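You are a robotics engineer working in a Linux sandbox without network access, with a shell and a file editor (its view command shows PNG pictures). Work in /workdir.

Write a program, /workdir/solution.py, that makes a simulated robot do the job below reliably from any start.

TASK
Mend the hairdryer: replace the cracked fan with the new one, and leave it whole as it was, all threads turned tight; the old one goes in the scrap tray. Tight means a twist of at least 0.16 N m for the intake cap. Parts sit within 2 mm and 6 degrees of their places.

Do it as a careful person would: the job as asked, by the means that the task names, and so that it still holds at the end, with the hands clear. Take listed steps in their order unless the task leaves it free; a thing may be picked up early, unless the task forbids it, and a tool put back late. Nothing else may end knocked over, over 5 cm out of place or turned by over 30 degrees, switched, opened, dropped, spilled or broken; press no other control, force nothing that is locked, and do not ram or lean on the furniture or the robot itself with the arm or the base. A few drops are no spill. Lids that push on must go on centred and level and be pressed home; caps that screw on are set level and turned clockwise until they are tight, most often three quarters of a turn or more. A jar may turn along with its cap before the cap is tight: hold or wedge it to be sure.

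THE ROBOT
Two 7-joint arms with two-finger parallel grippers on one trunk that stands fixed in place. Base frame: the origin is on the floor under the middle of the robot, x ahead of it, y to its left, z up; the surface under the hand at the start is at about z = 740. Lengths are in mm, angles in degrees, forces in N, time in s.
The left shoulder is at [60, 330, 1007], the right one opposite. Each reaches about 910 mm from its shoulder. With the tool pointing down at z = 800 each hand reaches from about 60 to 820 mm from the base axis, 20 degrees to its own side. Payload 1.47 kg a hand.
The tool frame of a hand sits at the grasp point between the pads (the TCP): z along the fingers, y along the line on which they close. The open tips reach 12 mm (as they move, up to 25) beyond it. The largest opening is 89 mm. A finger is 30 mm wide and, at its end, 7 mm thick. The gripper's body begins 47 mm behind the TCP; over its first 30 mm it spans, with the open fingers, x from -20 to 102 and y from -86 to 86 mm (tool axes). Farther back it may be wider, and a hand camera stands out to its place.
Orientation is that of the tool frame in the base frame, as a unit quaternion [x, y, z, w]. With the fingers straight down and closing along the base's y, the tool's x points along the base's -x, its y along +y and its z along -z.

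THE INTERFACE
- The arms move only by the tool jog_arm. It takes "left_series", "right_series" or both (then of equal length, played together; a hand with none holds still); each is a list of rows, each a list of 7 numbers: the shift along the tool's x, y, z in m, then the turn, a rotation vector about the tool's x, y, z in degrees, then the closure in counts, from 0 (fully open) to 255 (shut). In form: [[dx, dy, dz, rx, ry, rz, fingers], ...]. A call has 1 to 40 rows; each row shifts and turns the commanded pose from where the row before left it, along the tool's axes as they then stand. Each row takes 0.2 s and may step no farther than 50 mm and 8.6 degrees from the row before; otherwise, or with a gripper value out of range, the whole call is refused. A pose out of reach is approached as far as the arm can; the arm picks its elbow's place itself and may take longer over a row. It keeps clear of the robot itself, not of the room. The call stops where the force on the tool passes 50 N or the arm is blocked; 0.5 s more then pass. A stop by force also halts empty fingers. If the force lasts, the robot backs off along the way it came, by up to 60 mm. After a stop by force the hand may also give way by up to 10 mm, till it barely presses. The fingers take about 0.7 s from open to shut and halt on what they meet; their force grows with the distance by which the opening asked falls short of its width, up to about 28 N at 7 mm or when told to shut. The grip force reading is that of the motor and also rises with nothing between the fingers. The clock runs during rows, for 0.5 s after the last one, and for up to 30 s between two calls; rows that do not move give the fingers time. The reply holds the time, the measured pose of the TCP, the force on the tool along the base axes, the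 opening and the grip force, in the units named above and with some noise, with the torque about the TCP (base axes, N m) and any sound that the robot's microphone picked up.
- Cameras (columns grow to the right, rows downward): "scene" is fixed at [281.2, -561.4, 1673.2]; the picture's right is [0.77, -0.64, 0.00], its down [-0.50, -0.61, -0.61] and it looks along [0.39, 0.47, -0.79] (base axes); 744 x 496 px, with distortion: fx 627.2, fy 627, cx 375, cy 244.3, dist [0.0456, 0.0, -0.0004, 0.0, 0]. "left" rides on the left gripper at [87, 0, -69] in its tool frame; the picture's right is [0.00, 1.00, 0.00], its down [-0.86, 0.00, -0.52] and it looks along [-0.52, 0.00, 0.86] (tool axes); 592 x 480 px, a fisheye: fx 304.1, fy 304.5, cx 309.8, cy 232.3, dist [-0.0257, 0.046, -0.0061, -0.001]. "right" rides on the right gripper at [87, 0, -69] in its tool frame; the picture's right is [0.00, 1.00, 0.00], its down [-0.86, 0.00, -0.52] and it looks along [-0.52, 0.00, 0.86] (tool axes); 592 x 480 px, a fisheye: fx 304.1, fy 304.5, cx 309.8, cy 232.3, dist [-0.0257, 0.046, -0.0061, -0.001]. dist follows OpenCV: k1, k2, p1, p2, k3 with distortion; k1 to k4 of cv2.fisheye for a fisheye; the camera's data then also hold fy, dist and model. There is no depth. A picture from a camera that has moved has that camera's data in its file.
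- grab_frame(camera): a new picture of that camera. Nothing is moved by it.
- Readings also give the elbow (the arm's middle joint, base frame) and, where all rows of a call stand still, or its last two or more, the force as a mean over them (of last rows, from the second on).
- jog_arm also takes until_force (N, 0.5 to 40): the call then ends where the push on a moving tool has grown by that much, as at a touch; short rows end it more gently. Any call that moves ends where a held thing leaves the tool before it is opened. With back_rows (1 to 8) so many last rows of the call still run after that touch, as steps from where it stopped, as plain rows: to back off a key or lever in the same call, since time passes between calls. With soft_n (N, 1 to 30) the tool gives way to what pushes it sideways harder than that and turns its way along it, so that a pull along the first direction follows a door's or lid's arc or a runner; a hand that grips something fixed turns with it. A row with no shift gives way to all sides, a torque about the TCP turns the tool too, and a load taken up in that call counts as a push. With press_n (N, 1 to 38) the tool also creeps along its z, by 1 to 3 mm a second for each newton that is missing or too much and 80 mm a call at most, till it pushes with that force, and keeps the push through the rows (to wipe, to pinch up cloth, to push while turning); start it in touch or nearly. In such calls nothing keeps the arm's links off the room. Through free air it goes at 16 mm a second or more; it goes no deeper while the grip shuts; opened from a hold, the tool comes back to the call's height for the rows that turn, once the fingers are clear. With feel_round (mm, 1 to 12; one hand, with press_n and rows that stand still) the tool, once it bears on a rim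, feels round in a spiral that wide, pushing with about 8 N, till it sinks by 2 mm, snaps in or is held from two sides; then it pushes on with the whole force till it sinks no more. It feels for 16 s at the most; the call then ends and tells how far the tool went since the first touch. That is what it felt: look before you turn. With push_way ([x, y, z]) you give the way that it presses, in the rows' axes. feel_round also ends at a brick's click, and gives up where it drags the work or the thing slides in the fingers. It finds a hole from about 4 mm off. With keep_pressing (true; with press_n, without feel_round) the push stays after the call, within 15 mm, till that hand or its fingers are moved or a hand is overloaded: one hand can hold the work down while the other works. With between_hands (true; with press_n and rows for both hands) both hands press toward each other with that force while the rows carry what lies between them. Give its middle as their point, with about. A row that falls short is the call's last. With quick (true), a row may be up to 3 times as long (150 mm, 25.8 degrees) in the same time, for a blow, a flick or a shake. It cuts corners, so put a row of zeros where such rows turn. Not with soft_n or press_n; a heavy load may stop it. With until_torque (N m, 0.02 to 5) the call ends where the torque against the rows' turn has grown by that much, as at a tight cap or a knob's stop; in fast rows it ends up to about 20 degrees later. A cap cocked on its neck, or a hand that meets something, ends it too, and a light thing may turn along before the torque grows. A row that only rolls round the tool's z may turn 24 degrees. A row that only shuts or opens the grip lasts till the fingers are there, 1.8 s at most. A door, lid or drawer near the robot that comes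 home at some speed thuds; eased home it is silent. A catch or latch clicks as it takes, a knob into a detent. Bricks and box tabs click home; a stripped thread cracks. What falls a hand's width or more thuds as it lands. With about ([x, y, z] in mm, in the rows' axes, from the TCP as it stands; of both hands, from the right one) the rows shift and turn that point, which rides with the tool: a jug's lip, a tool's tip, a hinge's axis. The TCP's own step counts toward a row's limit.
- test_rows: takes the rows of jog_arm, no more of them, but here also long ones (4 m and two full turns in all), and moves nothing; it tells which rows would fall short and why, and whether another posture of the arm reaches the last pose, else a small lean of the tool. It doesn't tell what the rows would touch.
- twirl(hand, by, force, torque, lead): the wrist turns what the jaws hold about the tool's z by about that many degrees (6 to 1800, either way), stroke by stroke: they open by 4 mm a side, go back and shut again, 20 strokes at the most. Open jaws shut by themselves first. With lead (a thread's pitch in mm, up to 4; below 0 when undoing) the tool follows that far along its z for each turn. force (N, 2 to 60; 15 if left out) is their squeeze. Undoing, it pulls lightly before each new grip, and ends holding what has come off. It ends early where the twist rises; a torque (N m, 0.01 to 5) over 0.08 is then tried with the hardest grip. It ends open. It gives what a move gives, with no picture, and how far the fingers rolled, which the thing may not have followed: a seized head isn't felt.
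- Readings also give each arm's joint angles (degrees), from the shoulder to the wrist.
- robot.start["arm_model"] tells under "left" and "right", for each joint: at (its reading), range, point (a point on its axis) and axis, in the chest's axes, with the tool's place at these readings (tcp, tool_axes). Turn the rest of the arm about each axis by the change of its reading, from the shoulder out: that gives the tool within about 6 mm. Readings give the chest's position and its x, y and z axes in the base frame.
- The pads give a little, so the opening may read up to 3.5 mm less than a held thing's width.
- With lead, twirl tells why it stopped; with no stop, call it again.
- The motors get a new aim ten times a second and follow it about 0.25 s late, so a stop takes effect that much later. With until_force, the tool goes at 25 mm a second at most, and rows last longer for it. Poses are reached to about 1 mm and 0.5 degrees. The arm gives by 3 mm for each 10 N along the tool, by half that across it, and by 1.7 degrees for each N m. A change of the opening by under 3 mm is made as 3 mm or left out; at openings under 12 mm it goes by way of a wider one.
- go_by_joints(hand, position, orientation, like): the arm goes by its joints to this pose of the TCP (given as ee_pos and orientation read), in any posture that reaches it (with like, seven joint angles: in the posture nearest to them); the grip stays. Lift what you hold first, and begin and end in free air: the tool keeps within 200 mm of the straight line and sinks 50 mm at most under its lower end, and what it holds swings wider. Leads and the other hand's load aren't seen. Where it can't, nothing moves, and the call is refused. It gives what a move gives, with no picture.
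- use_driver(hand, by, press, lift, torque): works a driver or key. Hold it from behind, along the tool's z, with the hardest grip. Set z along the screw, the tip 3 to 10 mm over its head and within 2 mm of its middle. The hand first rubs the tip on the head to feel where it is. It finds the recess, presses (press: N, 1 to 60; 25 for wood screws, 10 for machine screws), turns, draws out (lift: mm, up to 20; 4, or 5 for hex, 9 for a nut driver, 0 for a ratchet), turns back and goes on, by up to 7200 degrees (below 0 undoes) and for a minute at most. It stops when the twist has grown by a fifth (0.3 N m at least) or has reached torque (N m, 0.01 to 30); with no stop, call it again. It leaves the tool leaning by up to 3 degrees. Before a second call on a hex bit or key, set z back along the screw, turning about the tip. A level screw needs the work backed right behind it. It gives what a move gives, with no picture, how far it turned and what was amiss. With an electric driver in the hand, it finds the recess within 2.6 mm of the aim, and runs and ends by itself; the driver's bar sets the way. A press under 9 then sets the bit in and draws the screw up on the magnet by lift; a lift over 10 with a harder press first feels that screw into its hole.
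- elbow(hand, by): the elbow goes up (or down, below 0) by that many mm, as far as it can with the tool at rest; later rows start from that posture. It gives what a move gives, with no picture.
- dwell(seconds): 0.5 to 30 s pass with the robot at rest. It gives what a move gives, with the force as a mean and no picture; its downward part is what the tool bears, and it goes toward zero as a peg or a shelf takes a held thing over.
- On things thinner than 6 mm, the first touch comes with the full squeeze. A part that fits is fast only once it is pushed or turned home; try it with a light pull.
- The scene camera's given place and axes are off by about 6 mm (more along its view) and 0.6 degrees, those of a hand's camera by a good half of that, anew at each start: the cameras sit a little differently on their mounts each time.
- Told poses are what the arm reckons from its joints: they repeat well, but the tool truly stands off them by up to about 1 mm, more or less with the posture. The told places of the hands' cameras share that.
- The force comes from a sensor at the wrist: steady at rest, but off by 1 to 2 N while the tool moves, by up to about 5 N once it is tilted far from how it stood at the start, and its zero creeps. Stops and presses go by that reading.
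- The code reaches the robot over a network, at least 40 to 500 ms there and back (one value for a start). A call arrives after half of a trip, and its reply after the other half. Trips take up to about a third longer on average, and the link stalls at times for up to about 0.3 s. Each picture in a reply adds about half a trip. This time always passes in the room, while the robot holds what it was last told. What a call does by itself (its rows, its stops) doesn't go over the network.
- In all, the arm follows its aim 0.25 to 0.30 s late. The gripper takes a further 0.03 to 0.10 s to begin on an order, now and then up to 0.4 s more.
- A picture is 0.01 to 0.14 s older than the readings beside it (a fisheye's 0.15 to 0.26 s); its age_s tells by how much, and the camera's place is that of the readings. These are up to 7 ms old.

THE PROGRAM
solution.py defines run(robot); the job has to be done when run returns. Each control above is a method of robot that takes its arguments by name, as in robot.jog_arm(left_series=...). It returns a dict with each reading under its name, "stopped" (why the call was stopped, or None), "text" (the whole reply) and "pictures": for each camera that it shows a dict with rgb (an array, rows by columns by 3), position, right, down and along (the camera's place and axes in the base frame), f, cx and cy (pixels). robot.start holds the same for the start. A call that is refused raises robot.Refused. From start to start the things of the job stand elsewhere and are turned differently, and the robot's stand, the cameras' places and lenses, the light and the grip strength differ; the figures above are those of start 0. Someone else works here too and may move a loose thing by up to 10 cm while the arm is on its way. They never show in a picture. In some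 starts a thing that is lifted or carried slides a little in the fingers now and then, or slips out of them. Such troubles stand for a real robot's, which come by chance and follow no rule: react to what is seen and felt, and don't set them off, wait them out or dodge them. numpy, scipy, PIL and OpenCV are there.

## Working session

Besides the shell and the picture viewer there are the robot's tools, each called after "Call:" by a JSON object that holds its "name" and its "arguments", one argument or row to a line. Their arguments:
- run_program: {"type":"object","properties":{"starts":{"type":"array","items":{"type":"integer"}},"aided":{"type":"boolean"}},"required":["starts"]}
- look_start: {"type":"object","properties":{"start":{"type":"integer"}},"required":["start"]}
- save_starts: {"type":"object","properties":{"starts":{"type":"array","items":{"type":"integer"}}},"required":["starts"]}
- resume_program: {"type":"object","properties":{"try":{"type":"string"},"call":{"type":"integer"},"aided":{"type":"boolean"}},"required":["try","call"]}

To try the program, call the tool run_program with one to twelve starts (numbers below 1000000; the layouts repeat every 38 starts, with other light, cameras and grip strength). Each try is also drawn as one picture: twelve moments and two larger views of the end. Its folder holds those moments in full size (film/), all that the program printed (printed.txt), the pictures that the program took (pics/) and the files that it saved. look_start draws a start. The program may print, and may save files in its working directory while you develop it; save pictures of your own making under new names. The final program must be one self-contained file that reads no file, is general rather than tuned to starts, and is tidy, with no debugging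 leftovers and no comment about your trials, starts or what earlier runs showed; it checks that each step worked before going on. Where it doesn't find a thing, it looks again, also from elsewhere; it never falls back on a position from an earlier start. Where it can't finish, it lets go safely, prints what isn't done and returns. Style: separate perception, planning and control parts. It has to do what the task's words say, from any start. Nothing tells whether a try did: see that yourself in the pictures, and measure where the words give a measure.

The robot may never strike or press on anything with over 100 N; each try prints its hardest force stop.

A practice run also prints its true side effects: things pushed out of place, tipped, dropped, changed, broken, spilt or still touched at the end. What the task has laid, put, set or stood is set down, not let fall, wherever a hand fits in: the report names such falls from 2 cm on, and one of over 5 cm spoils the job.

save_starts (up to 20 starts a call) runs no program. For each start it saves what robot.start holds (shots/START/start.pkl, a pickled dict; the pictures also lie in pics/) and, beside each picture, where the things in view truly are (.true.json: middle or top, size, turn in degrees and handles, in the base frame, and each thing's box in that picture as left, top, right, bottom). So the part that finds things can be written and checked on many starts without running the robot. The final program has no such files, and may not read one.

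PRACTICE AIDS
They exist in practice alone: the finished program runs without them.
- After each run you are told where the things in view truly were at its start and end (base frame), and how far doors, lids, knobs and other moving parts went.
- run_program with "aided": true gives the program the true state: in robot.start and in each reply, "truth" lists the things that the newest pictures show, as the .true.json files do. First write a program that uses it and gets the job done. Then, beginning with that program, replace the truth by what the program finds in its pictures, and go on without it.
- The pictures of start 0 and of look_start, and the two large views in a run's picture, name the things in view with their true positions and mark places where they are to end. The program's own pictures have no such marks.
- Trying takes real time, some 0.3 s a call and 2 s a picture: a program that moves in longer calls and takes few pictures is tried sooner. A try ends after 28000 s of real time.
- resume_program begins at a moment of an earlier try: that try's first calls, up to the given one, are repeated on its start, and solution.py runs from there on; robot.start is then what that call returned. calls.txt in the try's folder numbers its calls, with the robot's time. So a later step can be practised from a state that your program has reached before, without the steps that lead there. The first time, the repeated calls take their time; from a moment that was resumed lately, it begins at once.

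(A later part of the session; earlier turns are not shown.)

```bash
cd /workdir/dev && wc -l main.py && sed -n 1,420p main.py
```

```text
1178 main.py
"""Mend a hairdryer that stands nose down in a service stand: swap its cracked fan.

From the top, the dryer carries a screwed intake cap, a fan guard (with the lint
screen and the air filter on its pin) and the fan, which sits on the motor shaft.
Lengths are in mm, angles in degrees, forces in N; all in the robot's base frame.
"""
from contextlib import suppress
from dataclasses import dataclass, field

import cv2
import numpy as np
from scipy import ndimage
from scipy.optimize import least_squares
from scipy.spatial.transform import Rotation

TABLE = 740.0
TIGHT = 0.24   # N m that the wrist has to read on the cap: the 0.16 asked for, and a margin
TRAY_SIZE = (150.0, 120.0)
UP = np.array([0.0, 0.0, 1.0])
DOWN = Rotation.from_quat([0, 1, 0, 0])    # the tool, pointing down
CAMERA_AT = np.array([86.7, 0.0, -69.7])   # in the tool's frame
DEBUG = []


@dataclass
class Pose:
    """A place and an orientation."""
    place: np.ndarray
    turn: Rotation = field(default_factory=Rotation.identity)

    def apply(self, points):
        return self.place + points @ self.turn.as_matrix().T

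    def inverse(self):
        return Pose(-self.turn.inv().apply(self.place), self.turn.inv())

    def __mul__(self, other):
        return Pose(self.apply(other.place), self.turn * other.turn)

    @property
    def tilt(self):
        return np.degrees(np.arccos(np.clip(self.turn.apply(UP)[2], -1, 1)))

    @property
    def rest(self):
        """The tilt, to the nearest quarter turn."""
        return 90 * round(self.tilt / 90)


def circle(radius, count):
    angle = np.linspace(0, 2 * np.pi, count, endpoint=False)
    return radius * np.c_[np.cos(angle), np.sin(angle), np.zeros(count)]


# ---------------------------------------------------------------------------
# Perception: cameras and colours
# ---------------------------------------------------------------------------

class View:
    """A hand camera's picture, with the camera placed by the tool's reading and a mount."""

    def __init__(self, picture, tool, opening, mount=None):
        self.lens = picture
        self.tool, self.opening = tool, opening
        self.told_axes = np.array([picture["right"], picture["down"], picture["along"]], float).T
        self.set_mount(np.zeros(6) if mount is None else mount)
        self.rgb = balance(picture["rgb"])
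        self.masks = colour_masks(self.rgb)
        self.edges = edge_field(self.rgb)

    def set_mount(self, mount):
        """`mount` corrects the nominal camera: a shift and a rotation vector, in its own axes."""
        self.origin = self.tool.apply(CAMERA_AT) + self.told_axes @ mount[:3]
        self.axes = self.told_axes @ Rotation.from_rotvec(mount[3:], degrees=True).as_matrix()

    def _bend(self, angle):
        k = self.lens["dist"]
        a2 = angle * angle
        return angle * (1 + a2 * (k[0] + a2 * (k[1] + a2 * (k[2] + a2 * k[3]))))

    def project(self, points):
        c = (points - self.origin) @ self.axes
        side = np.maximum(np.hypot(c[..., 0], c[..., 1]), 1e-9)
        scale = self._bend(np.minimum(np.arctan2(side, c[..., 2]), 1.6)) / side
        return np.stack([self.lens["cx"] + self.lens["f"] * c[..., 0] * scale,
                         self.lens["cy"] + self.lens["fy"] * c[..., 1] * scale], -1)

    def on_plane(self, pixels, z):
        """Where the rays through these pixels meet the level plane at height z."""
        pixels = np.asarray(pixels, float)
        x = (pixels[..., 0] - self.lens["cx"]) / self.lens["f"]
        y = (pixels[..., 1] - self.lens["cy"]) / self.lens["fy"]
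        bent = np.maximum(np.hypot(x, y), 1e-9)
        angles = np.linspace(0, 1.6, 800)
        angle = np.interp(bent, self._bend(angles), angles)
        rays = np.stack([x * np.sin(angle) / bent, y * np.sin(angle) / bent, np.cos(angle)], -1) @ self.axes.T
        return self.origin + rays * ((z - self.origin[2]) / np.minimum(rays[..., 2:], -1e-3))

    def shows(self, points):
        """Which points fall inside the picture, above the gripper's body."""
        x, y = np.moveaxis(self.project(points), -1, 0)
        return (x > 3) & (x < 588) & (y > 3) & (y < 432) & (np.hypot(x - self.lens["cx"], y - self.lens["cy"]) < 325)

    def sample(self, image, points):
        return sample(image, self.project(points))


def sample(image, pixels):
    """Interpolated values of an image at an array of pixels; zero outside of it."""
    flat = pixels.reshape(-1, 2).astype(np.float32)
    count = len(flat)
    flat = np.pad(flat, ((0, -count % 1024), (0, 0))).reshape(-1, 1024, 2)
    values = cv2.remap(image.astype(np.float32, copy=False), flat, None, cv2.INTER_LINEAR)
    return values.reshape((-1,) + image.shape[2:])[:count].reshape(pixels.shape[:-1] + image.shape[2:])


def balance(rgb):
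    """Scale the channels so that the wooden table, which fills most of a picture, reads 1."""
    rgb = rgb.astype(np.float32) + 6
    top = rgb[:rgb.shape[0] * 3 // 5:3, ::3].reshape(-1, 3)
    warm = top[(top[:, 0] > 1.05 * top[:, 1]) & (top[:, 1] > 1.12 * top[:, 2]) & (top[:, 1] > 45)]
    return rgb / np.median(warm if len(warm) > 500 else top, axis=0)


def colour_masks(rgb):
    """Masks of the colours that matter, from log ratios against the table's wood."""
    r, g, b = np.log(cv2.GaussianBlur(rgb, (0, 0), 1.0)).transpose(2, 0, 1)
    red, yellow = r - g, g - b
    wood = (np.abs(red) < 0.12) & (np.abs(yellow) < 0.17) & (g > -0.55) & (g < 0.45)
    return {"wood": wood,
            "other": ~wood,
            "orange": (red > 0.22) & (yellow > 0.1),
            "red": (red > 0.5) & (yellow > -0.37) & (yellow < 0),
            "magenta": (red > 0.3) & (yellow < -0.37),
            "blue": (red < -0.32) & (yellow < -0.33),
            "dark": (np.abs(red) < 0.27) & (yellow < 0.1) & (g < -0.55)}


def calibrate(views):
    """Find a hand camera's mount: the one under which the table's grain agrees in all views."""
    middle = np.mean([v.tool.place[:2] for v in views], axis=0)
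    span = np.arange(-260.0, 261.0)
    grid = np.stack([*np.meshgrid(middle[0] + span, middle[1] + span), np.full((521, 521), TABLE)], -1)
    spread = np.array([4, 4, 4, 0.5, 0.5, 0.5, 0.2, 0.2])
    state = np.zeros(8)

    def grain(view):
        wood = view.sample(view.masks["wood"], grid) > 0.5
        grey = np.log(np.maximum(view.sample(view.rgb[..., 1], grid), 0.05))
        blur = lambda s: cv2.GaussianBlur(grey * wood, (0, 0), s) / (cv2.GaussianBlur(wood * 1.0, (0, 0), s) + 1e-6)
        image = np.clip(128 + 1500 * (blur(1.2) - blur(7)) * wood, 0, 255).astype(np.uint8)
        return image, ndimage.binary_erosion(ndimage.binary_closing(wood, iterations=3), iterations=16)

    def gaps(state, pairs):
        for view in views:
            view.set_mount(state[:6])
        slope = np.radians(state[6:])

        def on_table(view, pixels):
            level = view.on_plane(pixels, TABLE)
            return view.on_plane(pixels, TABLE + ((level[:, :2] - middle) @ slope)[:, None])[:, :2]
        return np.vstack([on_table(a, pa) - on_table(b, pb) for a, pa, b, pb in pairs])

    for scale in (2.0, 0.6, 0.3):
        maps = [grain(view) for view in views]
        pairs = []
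        for i, j in zip(*np.triu_indices(len(views), 1)):
            both = (maps[i][1] & maps[j][1]).astype(np.uint8)
            here = cv2.goodFeaturesToTrack(maps[i][0], 80, 0.03, 14, mask=both, blockSize=15)
            if here is None:
                continue
            flow = dict(winSize=(31, 31), maxLevel=2 if scale > 1 else 0)
            there = cv2.calcOpticalFlowPyrLK(maps[i][0], maps[j][0], here, None, **flow)[0]
            back = cv2.calcOpticalFlowPyrLK(maps[j][0], maps[i][0], there, None, **flow)[0]
            good = np.linalg.norm(back - here, axis=2)[:, 0] < 0.7
            ends = [np.c_[p[good, 0] + middle + span[0], np.full(good.sum(), TABLE)] for p in (here, there)]
            pairs.append((views[i], views[i].project(ends[0]), views[j], views[j].project(ends[1])))
        if sum(len(pair[1]) for pair in pairs) < 30:
            return None
        state = least_squares(lambda s: np.r_[gaps(s, pairs).ravel() / scale, s / spread], state, loss="cauchy").x
        agreeing = np.count_nonzero(np.linalg.norm(gaps(state, pairs), axis=1) < 1.0)
    DEBUG.append((state, agreeing, sum(len(pair[1]) for pair in pairs), np.median(np.linalg.norm(gaps(state, pairs), axis=1))))
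    return state[:6] if agreeing >= 30 else None


@dataclass(frozen=True)
class Shape:
    """A turned part, with heights from its foot."""
    solids: tuple   # (inner radius, outer radius, bottom, top)
    rings: tuple    # circular edges that show in a picture: (radius, height)


CAP = Shape(((0, 28.6, 0, 66), (0, 25, 66, 72)), ((28.6, 0), (28, 69), (26.2, 71), (24.7, 72)))
GUARD = Shape(((0, 23.5, 0, 30), (0, 20.2, 30, 56)), ((23.5, 0), (20.5, 31), (20.3, 41), (20.1, 56), (6.2, 56)))
FAN = Shape(((17.3, 18.8, 0, 13.6), (0, 7, 0, 21.7)), ((18.8, 0.4), (18.8, 13.6), (17.3, 14), (7, 21.7), (3.2, 22)))
MOTOR = Shape(((0, 21, -6, 0), (0, 2.7, 0, 20)), ((21, 0),))


def edge_field(rgb):
    """Edge strength and direction (as a doubled angle), each edge scaled to a peak of about 1."""
    smooth = cv2.GaussianBlur(rgb, (0, 0), 0.7)
    dx, dy = (cv2.Scharr(smooth, cv2.CV_32F, *order) / 32 for order in ((1, 0), (0, 1)))
    xx, yy, xy = (dx * dx).sum(2), (dy * dy).sum(2), (dx * dy).sum(2)
    floor = (0.012 + 0.035 * cv2.blur(smooth.mean(2), (5, 5))) ** 2
    scale = cv2.dilate(xx + yy, np.ones((5, 5))) + floor
    return np.dstack([xx - yy, 2 * xy]) / scale[..., None]


def behind_gripper(view, points):
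    """Which of these points the hand's own fingers hide from its camera."""
    to_tool = view.tool.inverse()
    eye = to_tool.apply(view.origin)
    rays = to_tool.apply(points) - eye
    hidden = np.zeros(points.shape[:-1], bool)
    for x in (15.0, 0.0, -15.0):
        along = (x - eye[0]) / np.minimum(rays[..., 0], -1e-3)
        y, z = (eye[k] + along * rays[..., k] for k in (1, 2))
        outside = np.abs(y) - view.opening / 2
        hidden |= (along < 1) & (z < 25) & (outside > -0.5) & (outside < 14 + 1.2 * np.maximum(-z - 5, 0))
    return hidden


def outline(view, shape, pose):
    """Points on the edges of a shape that a view can see, in the shape's frame, and their tangents."""
    eye = pose.inverse().apply(view.origin)
    points, tangents = [], []
    for radius, height in shape.rings:
        ring = circle(1, int(20 + 2 * radius))
        points.append(radius * ring + UP * height)
        tangents.append(np.cross(UP, ring))
    for _, radius, bottom, top in shape.solids:
        if np.hypot(*eye[:2]) > 1.3 * radius:
            heights = np.arange(bottom + 2, top - 1, 3.0)
            for side in (-1, 1):
                angle = np.arctan2(eye[1], eye[0]) + side * np.arccos(radius / np.hypot(*eye[:2])) + 0 * heights
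                points.append(np.c_[radius * np.cos(angle), radius * np.sin(angle), heights])
                tangents.append(np.tile(UP, (len(heights), 1)))
    points, tangents = np.vstack(points), np.vstack(tangents)
    rays = (eye - points) / np.linalg.norm(eye - points, axis=1, keepdims=True)
    path = points[:, None] + rays[:, None] * np.arange(1.0, 80.0)[:, None]
    across, height = np.hypot(path[..., 0], path[..., 1]), path[..., 2]
    hidden = behind_gripper(view, pose.apply(points)) | ~view.shows(pose.apply(points))
    for inner, outer, bottom, top in shape.solids:
        hidden |= ((across > inner - 0.01) & (across < outer - 0.3) & (height > bottom) & (height < top - 0.3)).any(1)
    return points[~hidden], tangents[~hidden]


def fit(view, shape, pose, spread):
    """Move a shape till its outline lies on a picture's edges; returns its pose and the match, up to 1.

    `spread` is how far off `pose` may be: shifts along and turns about its own x, y, z and x, y.
    """
    random = np.random.default_rng(0)
    spread = np.array(spread, float)
    middle = UP * np.mean([height for _, height in shape.rings])
    mean, cover = np.zeros(5), np.diag(spread ** 2)

    def moved(states):
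        turn = Rotation.from_rotvec(np.c_[states[:, 3:], np.zeros(len(states))], degrees=True)
        return states[:, :3] + middle - turn.apply(middle), turn

    for _ in range(14):
        shifts, turns = moved(mean[None])
        found = pose * Pose(shifts[0], turns[0])
        points, tangents = outline(view, shape, found)
        if len(points) < 25:
            return pose, 0.0
        here = view.project(found.apply(points))
        step = view.project(found.apply(points + 0.1 * tangents)) - here
        doubled = 2 * np.arctan2(step[:, 1], step[:, 0]) + np.pi
        states = random.multivariate_normal(mean, cover, 300, method="eigh")
        states[0] = mean
        shifts, turns = moved(states)
        pixels = view.project(pose.apply(shifts[:, None] + points @ turns.as_matrix().transpose(0, 2, 1)))
        scatter = np.sqrt(np.mean((pixels - here) ** 2))
        edges = view.edges if scatter < 2 else cv2.GaussianBlur(view.edges, (0, 0), scatter / 4)
        values = sample(edges, pixels)
        match = (values[..., 0] * np.cos(doubled) + values[..., 1] * np.sin(doubled)).mean(1)
        elite = states[np.argsort(-match)[:24]]
        mean, cover = elite[:12].mean(0), 1.2 * np.cov(elite.T) + 0.15 * cover
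    return found, float(match[0])


@dataclass(eq=False)
class Part:
    name: str
    shape: Shape
    colour: str
    grip: float         # the TCP's height over its foot when it is held
    seat: float         # its foot's height in its place on the dryer
    entry: float        # its foot's height when it just clears what is under it there
    pose: Pose = None   # of its foot; None while it is held or lost
    handled: bool = False

    @property
    def width(self):
        return 2 * max(solid[1] for solid in self.shape.solids)

    @property
    def height(self):
        return max(solid[3] for solid in self.shape.solids)

    @property
    def middle(self):
        return self.pose.apply(UP * self.height / 2)

    @property
    def top(self):
        tilt = np.radians(self.pose.tilt)
        return self.middle[2] + (self.height * abs(np.cos(tilt)) + self.width * np.sin(tilt)) / 2

    def rise(self, rest):
        """The height of its middle over the floor when it stands (rest 0), lies (90) or stands on its head (180)."""
        return (self.width if abs(rest) == 90 else self.height) / 2

    def resting(self, place, rest=0, heading=0):
        """Its pose when it rests over this place of a floor."""
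        turn = Rotation.from_euler("yz", [rest, heading], degrees=True)
        return Pose(place + UP * self.rise(rest), turn) * Pose(-UP * self.height / 2)


def right_way_round(view, cap, pose):
    """The cap's outline fits either way round; but its top is a light mesh and its foot a black hollow."""
    eye = pose.inverse().apply(view.origin)
    end = UP * (cap.height if eye[2] > cap.height / 2 else 0)
    if abs(eye[2] - cap.height / 2) - cap.height / 2 < 0.3 * np.linalg.norm(eye - end):
        return pose
    face = pose.apply(end + np.vstack([circle(radius, 24) for radius in (5, 10, 15, 19)]))
    if not view.shows(face).all() or (view.sample(view.rgb[..., 1], face).mean() > 0.3) == (end[2] > 0):
        return pose
    return pose * Pose(UP * cap.height, DOWN)


def recognise(view, part, guess, spread):
    """Fit a part near a guess: its pose and match if both outline and colour agree, else None and 0."""
    pose, match = fit(view, part.shape, guess, spread)
    if match < 0.26:
        return None, 0.0
    corners = np.rint(view.project(pose.apply(outline(view, part.shape, pose)[0]))).astype(np.int32)
    inside = cv2.fillConvexPoly(np.zeros(view.rgb.shape[:2], np.uint8), cv2.convexHull(corners), 1) > 0
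    return (pose, match) if view.masks[part.colour][inside].mean() > 0.25 else (None, 0.0)


def locate(view, part, guess, by):
    """Recognise a part that rests on a floor within about this distance of a guess."""
    pose, match = recognise(view, part, guess, [0, by, by, 1.5 * by, 0] if guess.rest == 90 else [by, by, 0, 0, 0])
    return right_way_round(view, part, pose) if pose and part.shape is CAP else pose, match


def best(results):
    """The pose with the highest match, or None."""
    return max(results, key=lambda result: result[1], default=(None,))[0]


def blobs(view, part):
    """Rough places of the patches that have a part's colour and about its size."""
    mask = cv2.morphologyEx(view.masks[part.colour].astype(np.uint8), cv2.MORPH_CLOSE, np.ones((5, 5)))
    for contour in cv2.findContours(mask, cv2.RETR_LIST, cv2.CHAIN_APPROX_SIMPLE)[0]:
        moments = cv2.moments(cv2.convexHull(contour))
        if moments["m00"] > 60:
            pixel = np.array([moments["m10"], moments["m01"]]) / moments["m00"]
            place = view.on_plane(pixel, TABLE + 0.7 * part.height)
            area = moments["m00"] * (np.linalg.norm(place - view.origin) / view.lens["f"]) ** 2
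            if 0.2 < area / part.width ** 2 < 3 and view.shows(place) and not behind_gripper(view, place):
                yield place


# ---------------------------------------------------------------------------
# Perception: the table seen from above
# ---------------------------------------------------------------------------

CELL = 5.0
GRID = np.stack(np.meshgrid(np.arange(150, 1000, CELL), np.arange(-700, 700, CELL), indexing="ij"), -1)


def at(chart, places):
    """The values of a chart on GRID at these places."""
    index = np.rint((places[..., :2] - GRID[0, 0]) / CELL).astype(int)
    return chart[tuple(np.clip(index[..., k], 0, chart.shape[k] - 1) for k in (0, 1))]


def distances(place):
    return np.linalg.norm(GRID - place[:2], axis=-1)


def disc(radius):
    size = 2 * int(round(radius / CELL)) + 1
    return cv2.getStructuringElement(cv2.MORPH_ELLIPSE, (size, size))


def votes(views, z, *colours):
    """For each cell at height z: how many views show each of these colours there."""
    points = np.dstack([GRID, np.full(GRID.shape[:2], z)])
    counts = np.zeros((len(colours),) + GRID.shape[:2], np.float32)
    for view in views:
        pixels, clear = view.project(points), view.shows(points) & ~behind_gripper(view, points)
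        counts += [clear * sample(view.masks[colour], pixels) for colour in colours]
    return counts


def peak(chart, kernel):
    """The place where a chart's mean under a kernel is highest, and that mean."""
    mean = cv2.filter2D(chart, -1, kernel.astype(np.float32) / kernel.sum(), borderType=cv2.BORDER_CONSTANT)
    return GRID[mean >= mean.max() - 1e-3][0].copy(), float(mean.max())


def find_dryer(views, cap):
    """The axis of the dryer: a magenta body under the black cap."""
    low, high = votes(views, TABLE + 95, "magenta", "wood"), votes(views, TABLE + 155, "dark", "wood")
    place = peak(np.minimum(low[0] - low[1], high[0] - high[1]), disc(25))[0]
    pose = best(locate(view, cap, Pose(np.r_[place, cap.seat]), 6) for view in views)
    return pose.place[:2] if pose else None


def find_tray(views):
    """The middle of the red scrap tray."""
    red, wood = votes(views, TABLE + 18, "red", "wood")
    most, middle = 0.3, None
    for angle in range(0, 180, 15):
        corners = cv2.boxPoints(((20, 20), tuple(np.array(TRAY_SIZE) / CELL), angle))
```

```bash
cd /workdir/dev && sed -n 420,800p main.py
```

```text
        corners = cv2.boxPoints(((20, 20), tuple(np.array(TRAY_SIZE) / CELL), angle))
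        kernel = cv2.fillConvexPoly(np.zeros((41, 41), np.uint8), np.rint(corners).astype(np.int32), 1)
        place, count = peak(red - wood, kernel)
        if count > most:
            most, middle = count, place
    return middle


def chart_table(views):
    """Where the table is bare, and the height of what stands on it."""
    wood, other = votes(views, TABLE, "wood", "other")
    bare = ndimage.binary_opening((wood > 1.5) | (wood > other), disc(10))
    for view in views:
        pixels = np.stack(np.meshgrid(*map(np.arange, view.rgb.shape[1::-1])), -1)
        view.masks["raised"] = view.masks["magenta"] | (view.masks["other"] & at(bare, view.on_plane(pixels, TABLE)))
    heights = np.where(bare, TABLE, TABLE + 12).astype(np.float32)
    for z in np.arange(TABLE + 8, TABLE + 125, 8):
        wood, raised = votes(views, z, "wood", "raised")
        solid = ndimage.binary_opening((wood < 0.5) & (raised > 1.5), np.ones((2, 2)))
        heights[ndimage.binary_dilation(solid)] = z + 6
    # What hides a broad stretch of the table is the instruction card, which leans back from its foot.
    broad = ndimage.binary_erosion(~bare, disc(90), border_value=1) & (GRID[..., 0] > 600)
    broad = ndimage.binary_dilation(broad, disc(10), iterations=11, mask=~bare)
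    lean = cv2.dilate(np.cumsum(broad, axis=0).astype(np.float32), np.ones((1, 11))) * CELL * 2.2
    return bare, np.maximum(heights, TABLE + np.minimum(lean, 275))


class Bench:
    """What is known of the table: its fixed things, the tray and the parts."""

    def __init__(self, views, axis, tray, parts):
        self.bare, self.fixed = chart_table(views)
        self.axis, self.tray, self.parts = axis, tray, parts
        self.blocked = []   # grasps that the hand couldn't get down to
        self.fixed[distances(axis) < 34] = TABLE + 140
        self.fixed[distances(axis) < 10] = TABLE + 160

    def in_tray(self, place):
        return np.linalg.norm(place[:2] - self.tray) < 60

    def floor(self, place):
        """The point of the table, or of the tray's floor or the stand's plate, under a place."""
        return np.r_[place[:2], TABLE + (4 if self.in_tray(place) or not at(self.bare, place) else 0)]

    def erase(self, part):
        """Take a loose part out of the chart of fixed things."""
        under = (distances(part.middle) < part.width / 2 + 14) & (self.fixed < TABLE + 50)
        self.bare[under], self.fixed[under] = True, TABLE

    def on_dryer(self, part):
        return part.pose.place[2] > TABLE + 100

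    def search(self, view, part):
        """The matches for a part anywhere in a view; one that has been handled may also have tipped over."""
        taken = [(other.middle, 25) for other in self.parts if other is not part and other.pose] + [(self.axis, 50)]

        def possible(place):
            return (300 < place[0] < 900 and abs(place[1]) < 600 and at(self.fixed, place) < TABLE + 130
                    and all(np.linalg.norm(place[:2] - other[:2]) > gap for other, gap in taken))

        rests = [(0, 0)] + part.handled * ([(180, 0)] + [(90, heading) for heading in range(0, 360, 30)])
        for place in filter(possible, blobs(view, part)):
            for rest, heading in rests:
                pose, match = locate(view, part, part.resting(self.floor(place), rest, heading), 0.18 * part.width)
                if pose and possible(pose.apply(UP * part.height / 2)):
                    yield pose, match * (0.85 if rest else 1)

    def heights(self, margin=0, without=None):
        """The chart of everything, each thing widened by a margin."""
        chart = self.fixed.copy()
        rim = distances(self.tray)
        chart[(rim > 55) & (rim < 97)] = np.maximum(chart[(rim > 55) & (rim < 97)], TABLE + 28)
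        chart[rim <= 55] = TABLE + 4
        for part in self.parts:
            if part.pose and part is not without:
                ends = part.pose.apply(np.outer([0, 0.5, 1], UP * part.height))
                under = np.min([distances(end) for end in ends], axis=0) < part.width / 2 + 2
                chart[under] = np.maximum(chart[under], part.top)
        return cv2.dilate(chart, disc(margin))


# ---------------------------------------------------------------------------
# Planning: stances, free spots and routes
# ---------------------------------------------------------------------------

SIDE = {"left": 1, "right": -1}
EASY_ROLL = 45
LEANS = (-30, 60)   # how far the tool can lean near the table, camera down and camera up


@dataclass
class Stance:
    """A tool pose, with a yaw that counts whole turns so that the wrist stays within its range."""
    place: np.ndarray
    yaw: float
    lean: Rotation = field(default_factory=Rotation.identity)

    @property
    def pose(self):
        return Pose(self.place, Rotation.from_euler("z", self.yaw, degrees=True) * DOWN * self.lean)

    def shifted(self, by):
        return Stance(self.place + by, self.yaw, self.lean)

    def at_height(self, z):
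        return self.shifted(UP * (z - self.place[2]))

    def unleaned(self):
        """The same stance without a great lean, which would bend the wrist the wrong way in a turn."""
        return Stance(self.place, self.yaw) if self.lean.magnitude() > np.radians(10) else self

    def toward(self, other, share):
        lean = self.lean * Rotation.from_rotvec((self.lean.inv() * other.lean).as_rotvec() * share)
        return Stance(self.place + (other.place - self.place) * share, self.yaw + (other.yaw - self.yaw) * share, lean)

    def steps_to(self, other, step):
        turn = abs(other.yaw - self.yaw) + np.degrees((self.lean.inv() * other.lean).magnitude())
        count = int(np.ceil(max(np.linalg.norm(other.place - self.place) / step, turn / 8)))
        return [self.toward(other, (k + 1) / count) for k in range(count)]


def shoulder(hand):
    return np.array([60.0, 330.0 * SIDE[hand], 1007.0])


def yaw_for(hand, place, roll):
    """The yaw at which the wrist is rolled this far from the line to the shoulder; it rolls from 25 to 335."""
    x, y = place[:2] - shoulder(hand)[:2]
    return np.degrees(np.arctan2(y, x)) + SIDE[hand] * roll


def upright(hand, place, roll=EASY_ROLL):
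    return Stance(np.array(place, float), yaw_for(hand, np.array(place), roll))


def lookouts(hand):
    """Stances that overlook a hand's half of the table from several sides; it rests at the first."""
    return [upright(hand, (x, y * SIDE[hand], TABLE + z), roll) for x, y, z, roll in
            ((480, 420, 290, 45), (570, 260, 260, 35), (540, 120, 260, 115), (480, 190, 300, 185))]


def reaches(hand, stance):
    """Whether a stance is in easy reach; the tool may lean far sideways, but not along the arm."""
    wrist = stance.pose.apply(-230 * UP) - shoulder(hand)
    out = stance.place[:2] - shoulder(hand)[:2]
    along = stance.pose.turn.apply(UP)[:2] @ out / np.linalg.norm(out)
    return (np.linalg.norm(wrist) < 708 and np.hypot(*wrist[:2]) > 270 and abs(along) < 0.42
            and stance.place[1] * SIDE[hand] > -170)


def hull(opening):
    """Points on the undersides of the fingers, the gripper, its camera and the wrist, in the tool's frame."""
    half = opening / 2
    faces = [(-15, 15, half, half + 8, 24), (-15, 15, half, half + 18, 5), (-12, 12, half, half + 42, -25),
             (-24, 24, 0, 60, -47), (50, 104, 0, 20, -47), (-70, 122, 0, 24, -95), (-45, 45, 0, 50, -100),
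             (-55, 55, 0, 25, -150), (-25, 25, 0, 55, -150), (-70, 70, 0, 60, -230)]
    spaced = lambda low, high: np.linspace(low, high, int((high - low) / 14) + 2)
    return np.array([(x, side * y, z) for x0, x1, y0, y1, z in faces
                     for x in spaced(x0, x1) for y in spaced(y0, y1) for side in (-1, 1)])


def clearance(chart, points, stance):
    """How far these points of the hand stay above a chart."""
    places = stance.pose.apply(points)
    return (places[:, 2] - at(chart, places)).min()


def roomiest(bench, hand, part, choices):
    """Of (stance, cost) choices for a hand round a part: the one with the most room for its cost, and its merit."""
    points = np.vstack([hull(part.width + 27), hull(part.width + 8)])
    charts = {margin: bench.heights(margin, without=part) for margin in (0, 5, 10, 15, 20, 30)}
    rated = [(None, -np.inf)]
    for stance, cost in choices:
        if reaches(hand, stance) and reaches(hand, stance.shifted(UP * (part.height + 45))):
            room = max((margin for margin, chart in charts.items() if clearance(chart, points, stance) > -0.5),
                       default=-20 + 0.3 * clearance(charts[0], points, stance))
            rated.append((stance, room - cost))
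    return max(rated, key=lambda item: item[1])


def slant(hold):
    """The angle by which a held part's top is turned from the wrist toward the camera."""
    x, _, z = hold.turn.apply(UP)
    return np.degrees(np.arctan2(x, -z))


def next_rest(hold):
    """The most upright way in which a held part can be put down."""
    return next((rest for rest in (0, 90, -90, 180) if LEANS[0] - 8 < slant(hold) - rest < LEANS[1] + 8), -180)


def plan_grasp(bench, hand, part):
    """The stance in which to take a loose part. The tool leans for reach or room, or to turn a tipped part up."""
    tipped = part.pose.rest
    floor = part.middle - UP * part.rise(tipped)
    rolls = range(30, 335, 15)
    if tipped == 90:
        x, y, _ = part.pose.turn.apply(UP)
        along = (np.degrees(np.arctan2(y, x)) - yaw_for(hand, floor, 0)) * SIDE[hand] % 180
        rolls = [roll for roll in (along, along + 180) if 30 <= roll <= 330]
    choices = []
    for lean in (0, -12, 12, -24, 24) + (LEANS[:1] if tipped else ()):
        corner = 15 * abs(np.sin(np.radians(lean)))
        if tipped:
            pad, height = 10, max(part.rise(tipped), 14 * np.cos(np.radians(lean)) + corner + 2)
        else:
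            pad, height = 24, part.grip - 24 + corner
        for roll in rolls:
            stance = upright(hand, floor + UP * height, roll)
            stance.lean = Rotation.from_euler("y", lean, degrees=True)
            stance = stance.shifted(-stance.pose.turn.apply(pad * UP))
            turns_up = lean in LEANS and abs(next_rest(stance.pose.inverse() * part.pose)) < tipped
            cost = -15 if turns_up else 15 + abs(lean) / 2 if lean else 0
            cost += 25 * sum(len(stance.steps_to(blocked, 10)) < 3 for blocked in bench.blocked)
            choices.append((stance, cost + 0.06 * abs(roll - EASY_ROLL)))
    return roomiest(bench, hand, part, choices)


def placing(hand, part, hold, place, roll):
    """The stance that rests a held part on a place, upright if its hold allows that."""
    rest = next_rest(hold)
    axis = Rotation.from_euler("y", -rest, degrees=True).apply(-UP)
    lean = Rotation.align_vectors([axis], [hold.turn.apply(UP)])[0]
    stance = Stance(place + UP * part.rise(rest), yaw_for(hand, place, roll), lean)
    return stance.shifted(-stance.pose.turn.apply(hold.apply(UP * part.height / 2)))


def plan_roll(bench, hand, part, hold, place):
    """The roll with which to set a held part down."""
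    rolls = {roll: placing(hand, part, hold, place, roll) for roll in range(30, 335, 15)}
    easy = EASY_ROLL if abs(slant(hold)) < 26 else 90
    stance = roomiest(bench, hand, part, [(rolls[roll], 0.06 * abs(roll - easy)) for roll in rolls])[0]
    return next((roll for roll in rolls if rolls[roll] is stance), easy)


def plan_spot(bench, hands, near):
    """A place on the bare table, well clear of everything, that these hands reach."""
    room = ndimage.distance_transform_edt(bench.heights() <= TABLE) * CELL
    merit = np.minimum(room, 120) - 0.15 * distances(near)
    for hand in hands:
        reach = distances(shoulder(hand))
        merit[(reach < 420) | (reach > 665) | (GRID[..., 1] * SIDE[hand] < -130) | (np.abs(GRID[..., 1]) > 420)] = -np.inf
    return np.r_[GRID.reshape(-1, 2)[merit.argmax()], TABLE]


def plan_route(chart, points, start, goal, lowest):
    """Stances from start to goal that rise once, over all that is in the way, and come down again."""
    way = [start]
    for stance in (start.unleaned(), goal.unleaned(), goal):
        way += way[-1].at_height(0).steps_to(stance.at_height(0), 25)
    need = np.array([max(stance.place[2] + 20 - clearance(chart, points, stance), lowest) for stance in way])
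    need[0], need[-1] = max(need[0], start.place[2]), max(need[-1], goal.place[2])
    need = ndimage.maximum_filter1d(np.minimum(np.maximum.accumulate(need), np.maximum.accumulate(need[::-1])[::-1]), 3)
    return [stance.at_height(z) for stance, z in zip(way, need)] + [goal]


# ---------------------------------------------------------------------------
# Control: one arm
# ---------------------------------------------------------------------------

class Mishap(Exception):
    """A step went wrong in a way that a new attempt may mend."""


class Stuck(Exception):
    """The job cannot go on."""


class Arm:
    def __init__(self, robot, hand):
        self.robot, self.hand = robot, hand
        self.reply = robot.start
        self.closure = 0
        self.mount = None
        self.load, self.hold = None, None   # the part in the fingers, and its pose in the tool's frame
        self.aim = self.stance()

    def reading(self, name):
        return self.reply[f"{self.hand}_{name}"]

    @property
    def pose(self):
        return Pose(np.array(self.reading("ee_pos"), float), Rotation.from_quat(self.reading("orientation")))

    def stance(self):
        """The measured pose, with the whole turns of its yaw taken from the wrist joint."""
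        pose = self.pose
        x, y, z, w = (pose.turn * DOWN.inv()).as_quat()
        wound = yaw_for(self.hand, pose.place, self.reading("joint angles")[6] + 180)
        stance = Stance(pose.place, wound + (np.degrees(2 * np.arctan2(z, w)) - wound + 180) % 360 - 180)
        stance.lean = stance.pose.turn.inv() * pose.turn
        return stance

    def placing(self, place, roll):
        return placing(self.hand, self.load, self.hold, place, roll)

    def call(self, control, **arguments):
        """Run a control; returns why it stopped, or an empty text."""
        try:
            self.reply = control(**arguments)
        except self.robot.Refused as refusal:
            raise Mishap(f"a move was refused: {refusal}") from refusal
        stopped = self.reply["stopped"] or ""
        TRACE(self, control, arguments)
        if stopped:
            self.aim = self.stance()
        if self.load and ("left the tool" in stopped or self.reading("opening") < self.load.width - 9):
            lost, self.load = self.load, None
            raise Mishap(f"the {lost.name} slipped out of the fingers")
        return stopped

    def jog(self, rows, **options):
        rows = [[*map(float, row), int(self.closure)] for row in rows]
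        return self.call(self.robot.jog_arm, **{f"{self.hand}_series": rows}, **options)

    def follow(self, way, step, **options):
        """Move through these stances and come to rest; returns why the arm stopped short, if it did."""
        stances = [self.aim]
        for stance in way:
            stances += stances[-1].steps_to(stance, step)
        stances += [stances[-1]] * 2
        for first in range(0, len(stances) - 1, 40):
            batch = stances[first:first + 41]
            moves = [a.pose.inverse() * b.pose for a, b in zip(batch, batch[1:])]
            self.aim = batch[-1]
            stopped = self.jog([np.r_[m.place / 1000, m.turn.as_rotvec(degrees=True)] for m in moves], **options)
            if stopped:
                return stopped
        short = np.linalg.norm(self.pose.place - self.aim.place)
        self.aim = self.aim.toward(self.stance(), 0.5 if short < 3 else 1)
        if short > 10:
            LOG("short", stances[0].place.round(), stances[-1].place.round(), round(stances[-1].yaw), stances[-1].lean.as_rotvec(degrees=True).round(), self.reading("joint angles"), self.reply["text"][:300])
            raise Mishap(f"the {self.hand} hand fell {short:.0f} mm short")
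        return ""

    def move(self, *way, step=25):
        stopped = self.follow(way, step)
        if stopped:
            raise Mishap(stopped)

    def feel(self, stance, force):
        """Move slowly till the tool meets this force; tells whether it did."""
        return bool(self.follow([stance], 2.5, until_force=force))

    def press(self, **search):
        """Bear down lightly on the held part, feeling round for its way if asked to."""
        self.jog(np.zeros((4, 6)), press_n=6, **search)
        self.aim = self.stance()

    def tighten(self, twist):
        """Turn the gripped thing clockwise, a degree at a time, up to a twist; returns the most that was read."""
        slack, most = self.reading("moment")[2], 0.0
        for _ in range(30):
            self.jog([[0, 0, 0, 0, 0, 1], np.zeros(6), np.zeros(6)])
            most = max(most, self.reading("moment")[2] - slack)
            LOG("twist", round(self.reading("moment")[2] - slack, 2))
            if most >= twist:
                break
        self.aim = self.stance()
        return most

    def twirl(self, **arguments):
        stopped = self.call(self.robot.twirl, hand=self.hand, force=30, **arguments)
        self.aim = self.stance()
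        return stopped

    def open(self, width):
        self.load = None
        self.closure = int(np.clip((88.8 - width) / 0.348, 0, 255))
        self.jog(np.zeros((1, 6)))

    def shut(self):
        self.closure = 255
        self.jog(np.zeros((1, 6)))

    def tuck_elbow(self):
        """Raise the elbow if it has swung out sideways."""
        upper, whole = (point - shoulder(self.hand) for point in (np.array(self.reading("elbow")), self.pose.place))
        if abs(upper[0] * whole[1] - upper[1] * whole[0]) > 70 * np.hypot(*whole[:2]):
            self.call(self.robot.elbow, hand=self.hand, by=150)
            self.aim = self.stance()
```

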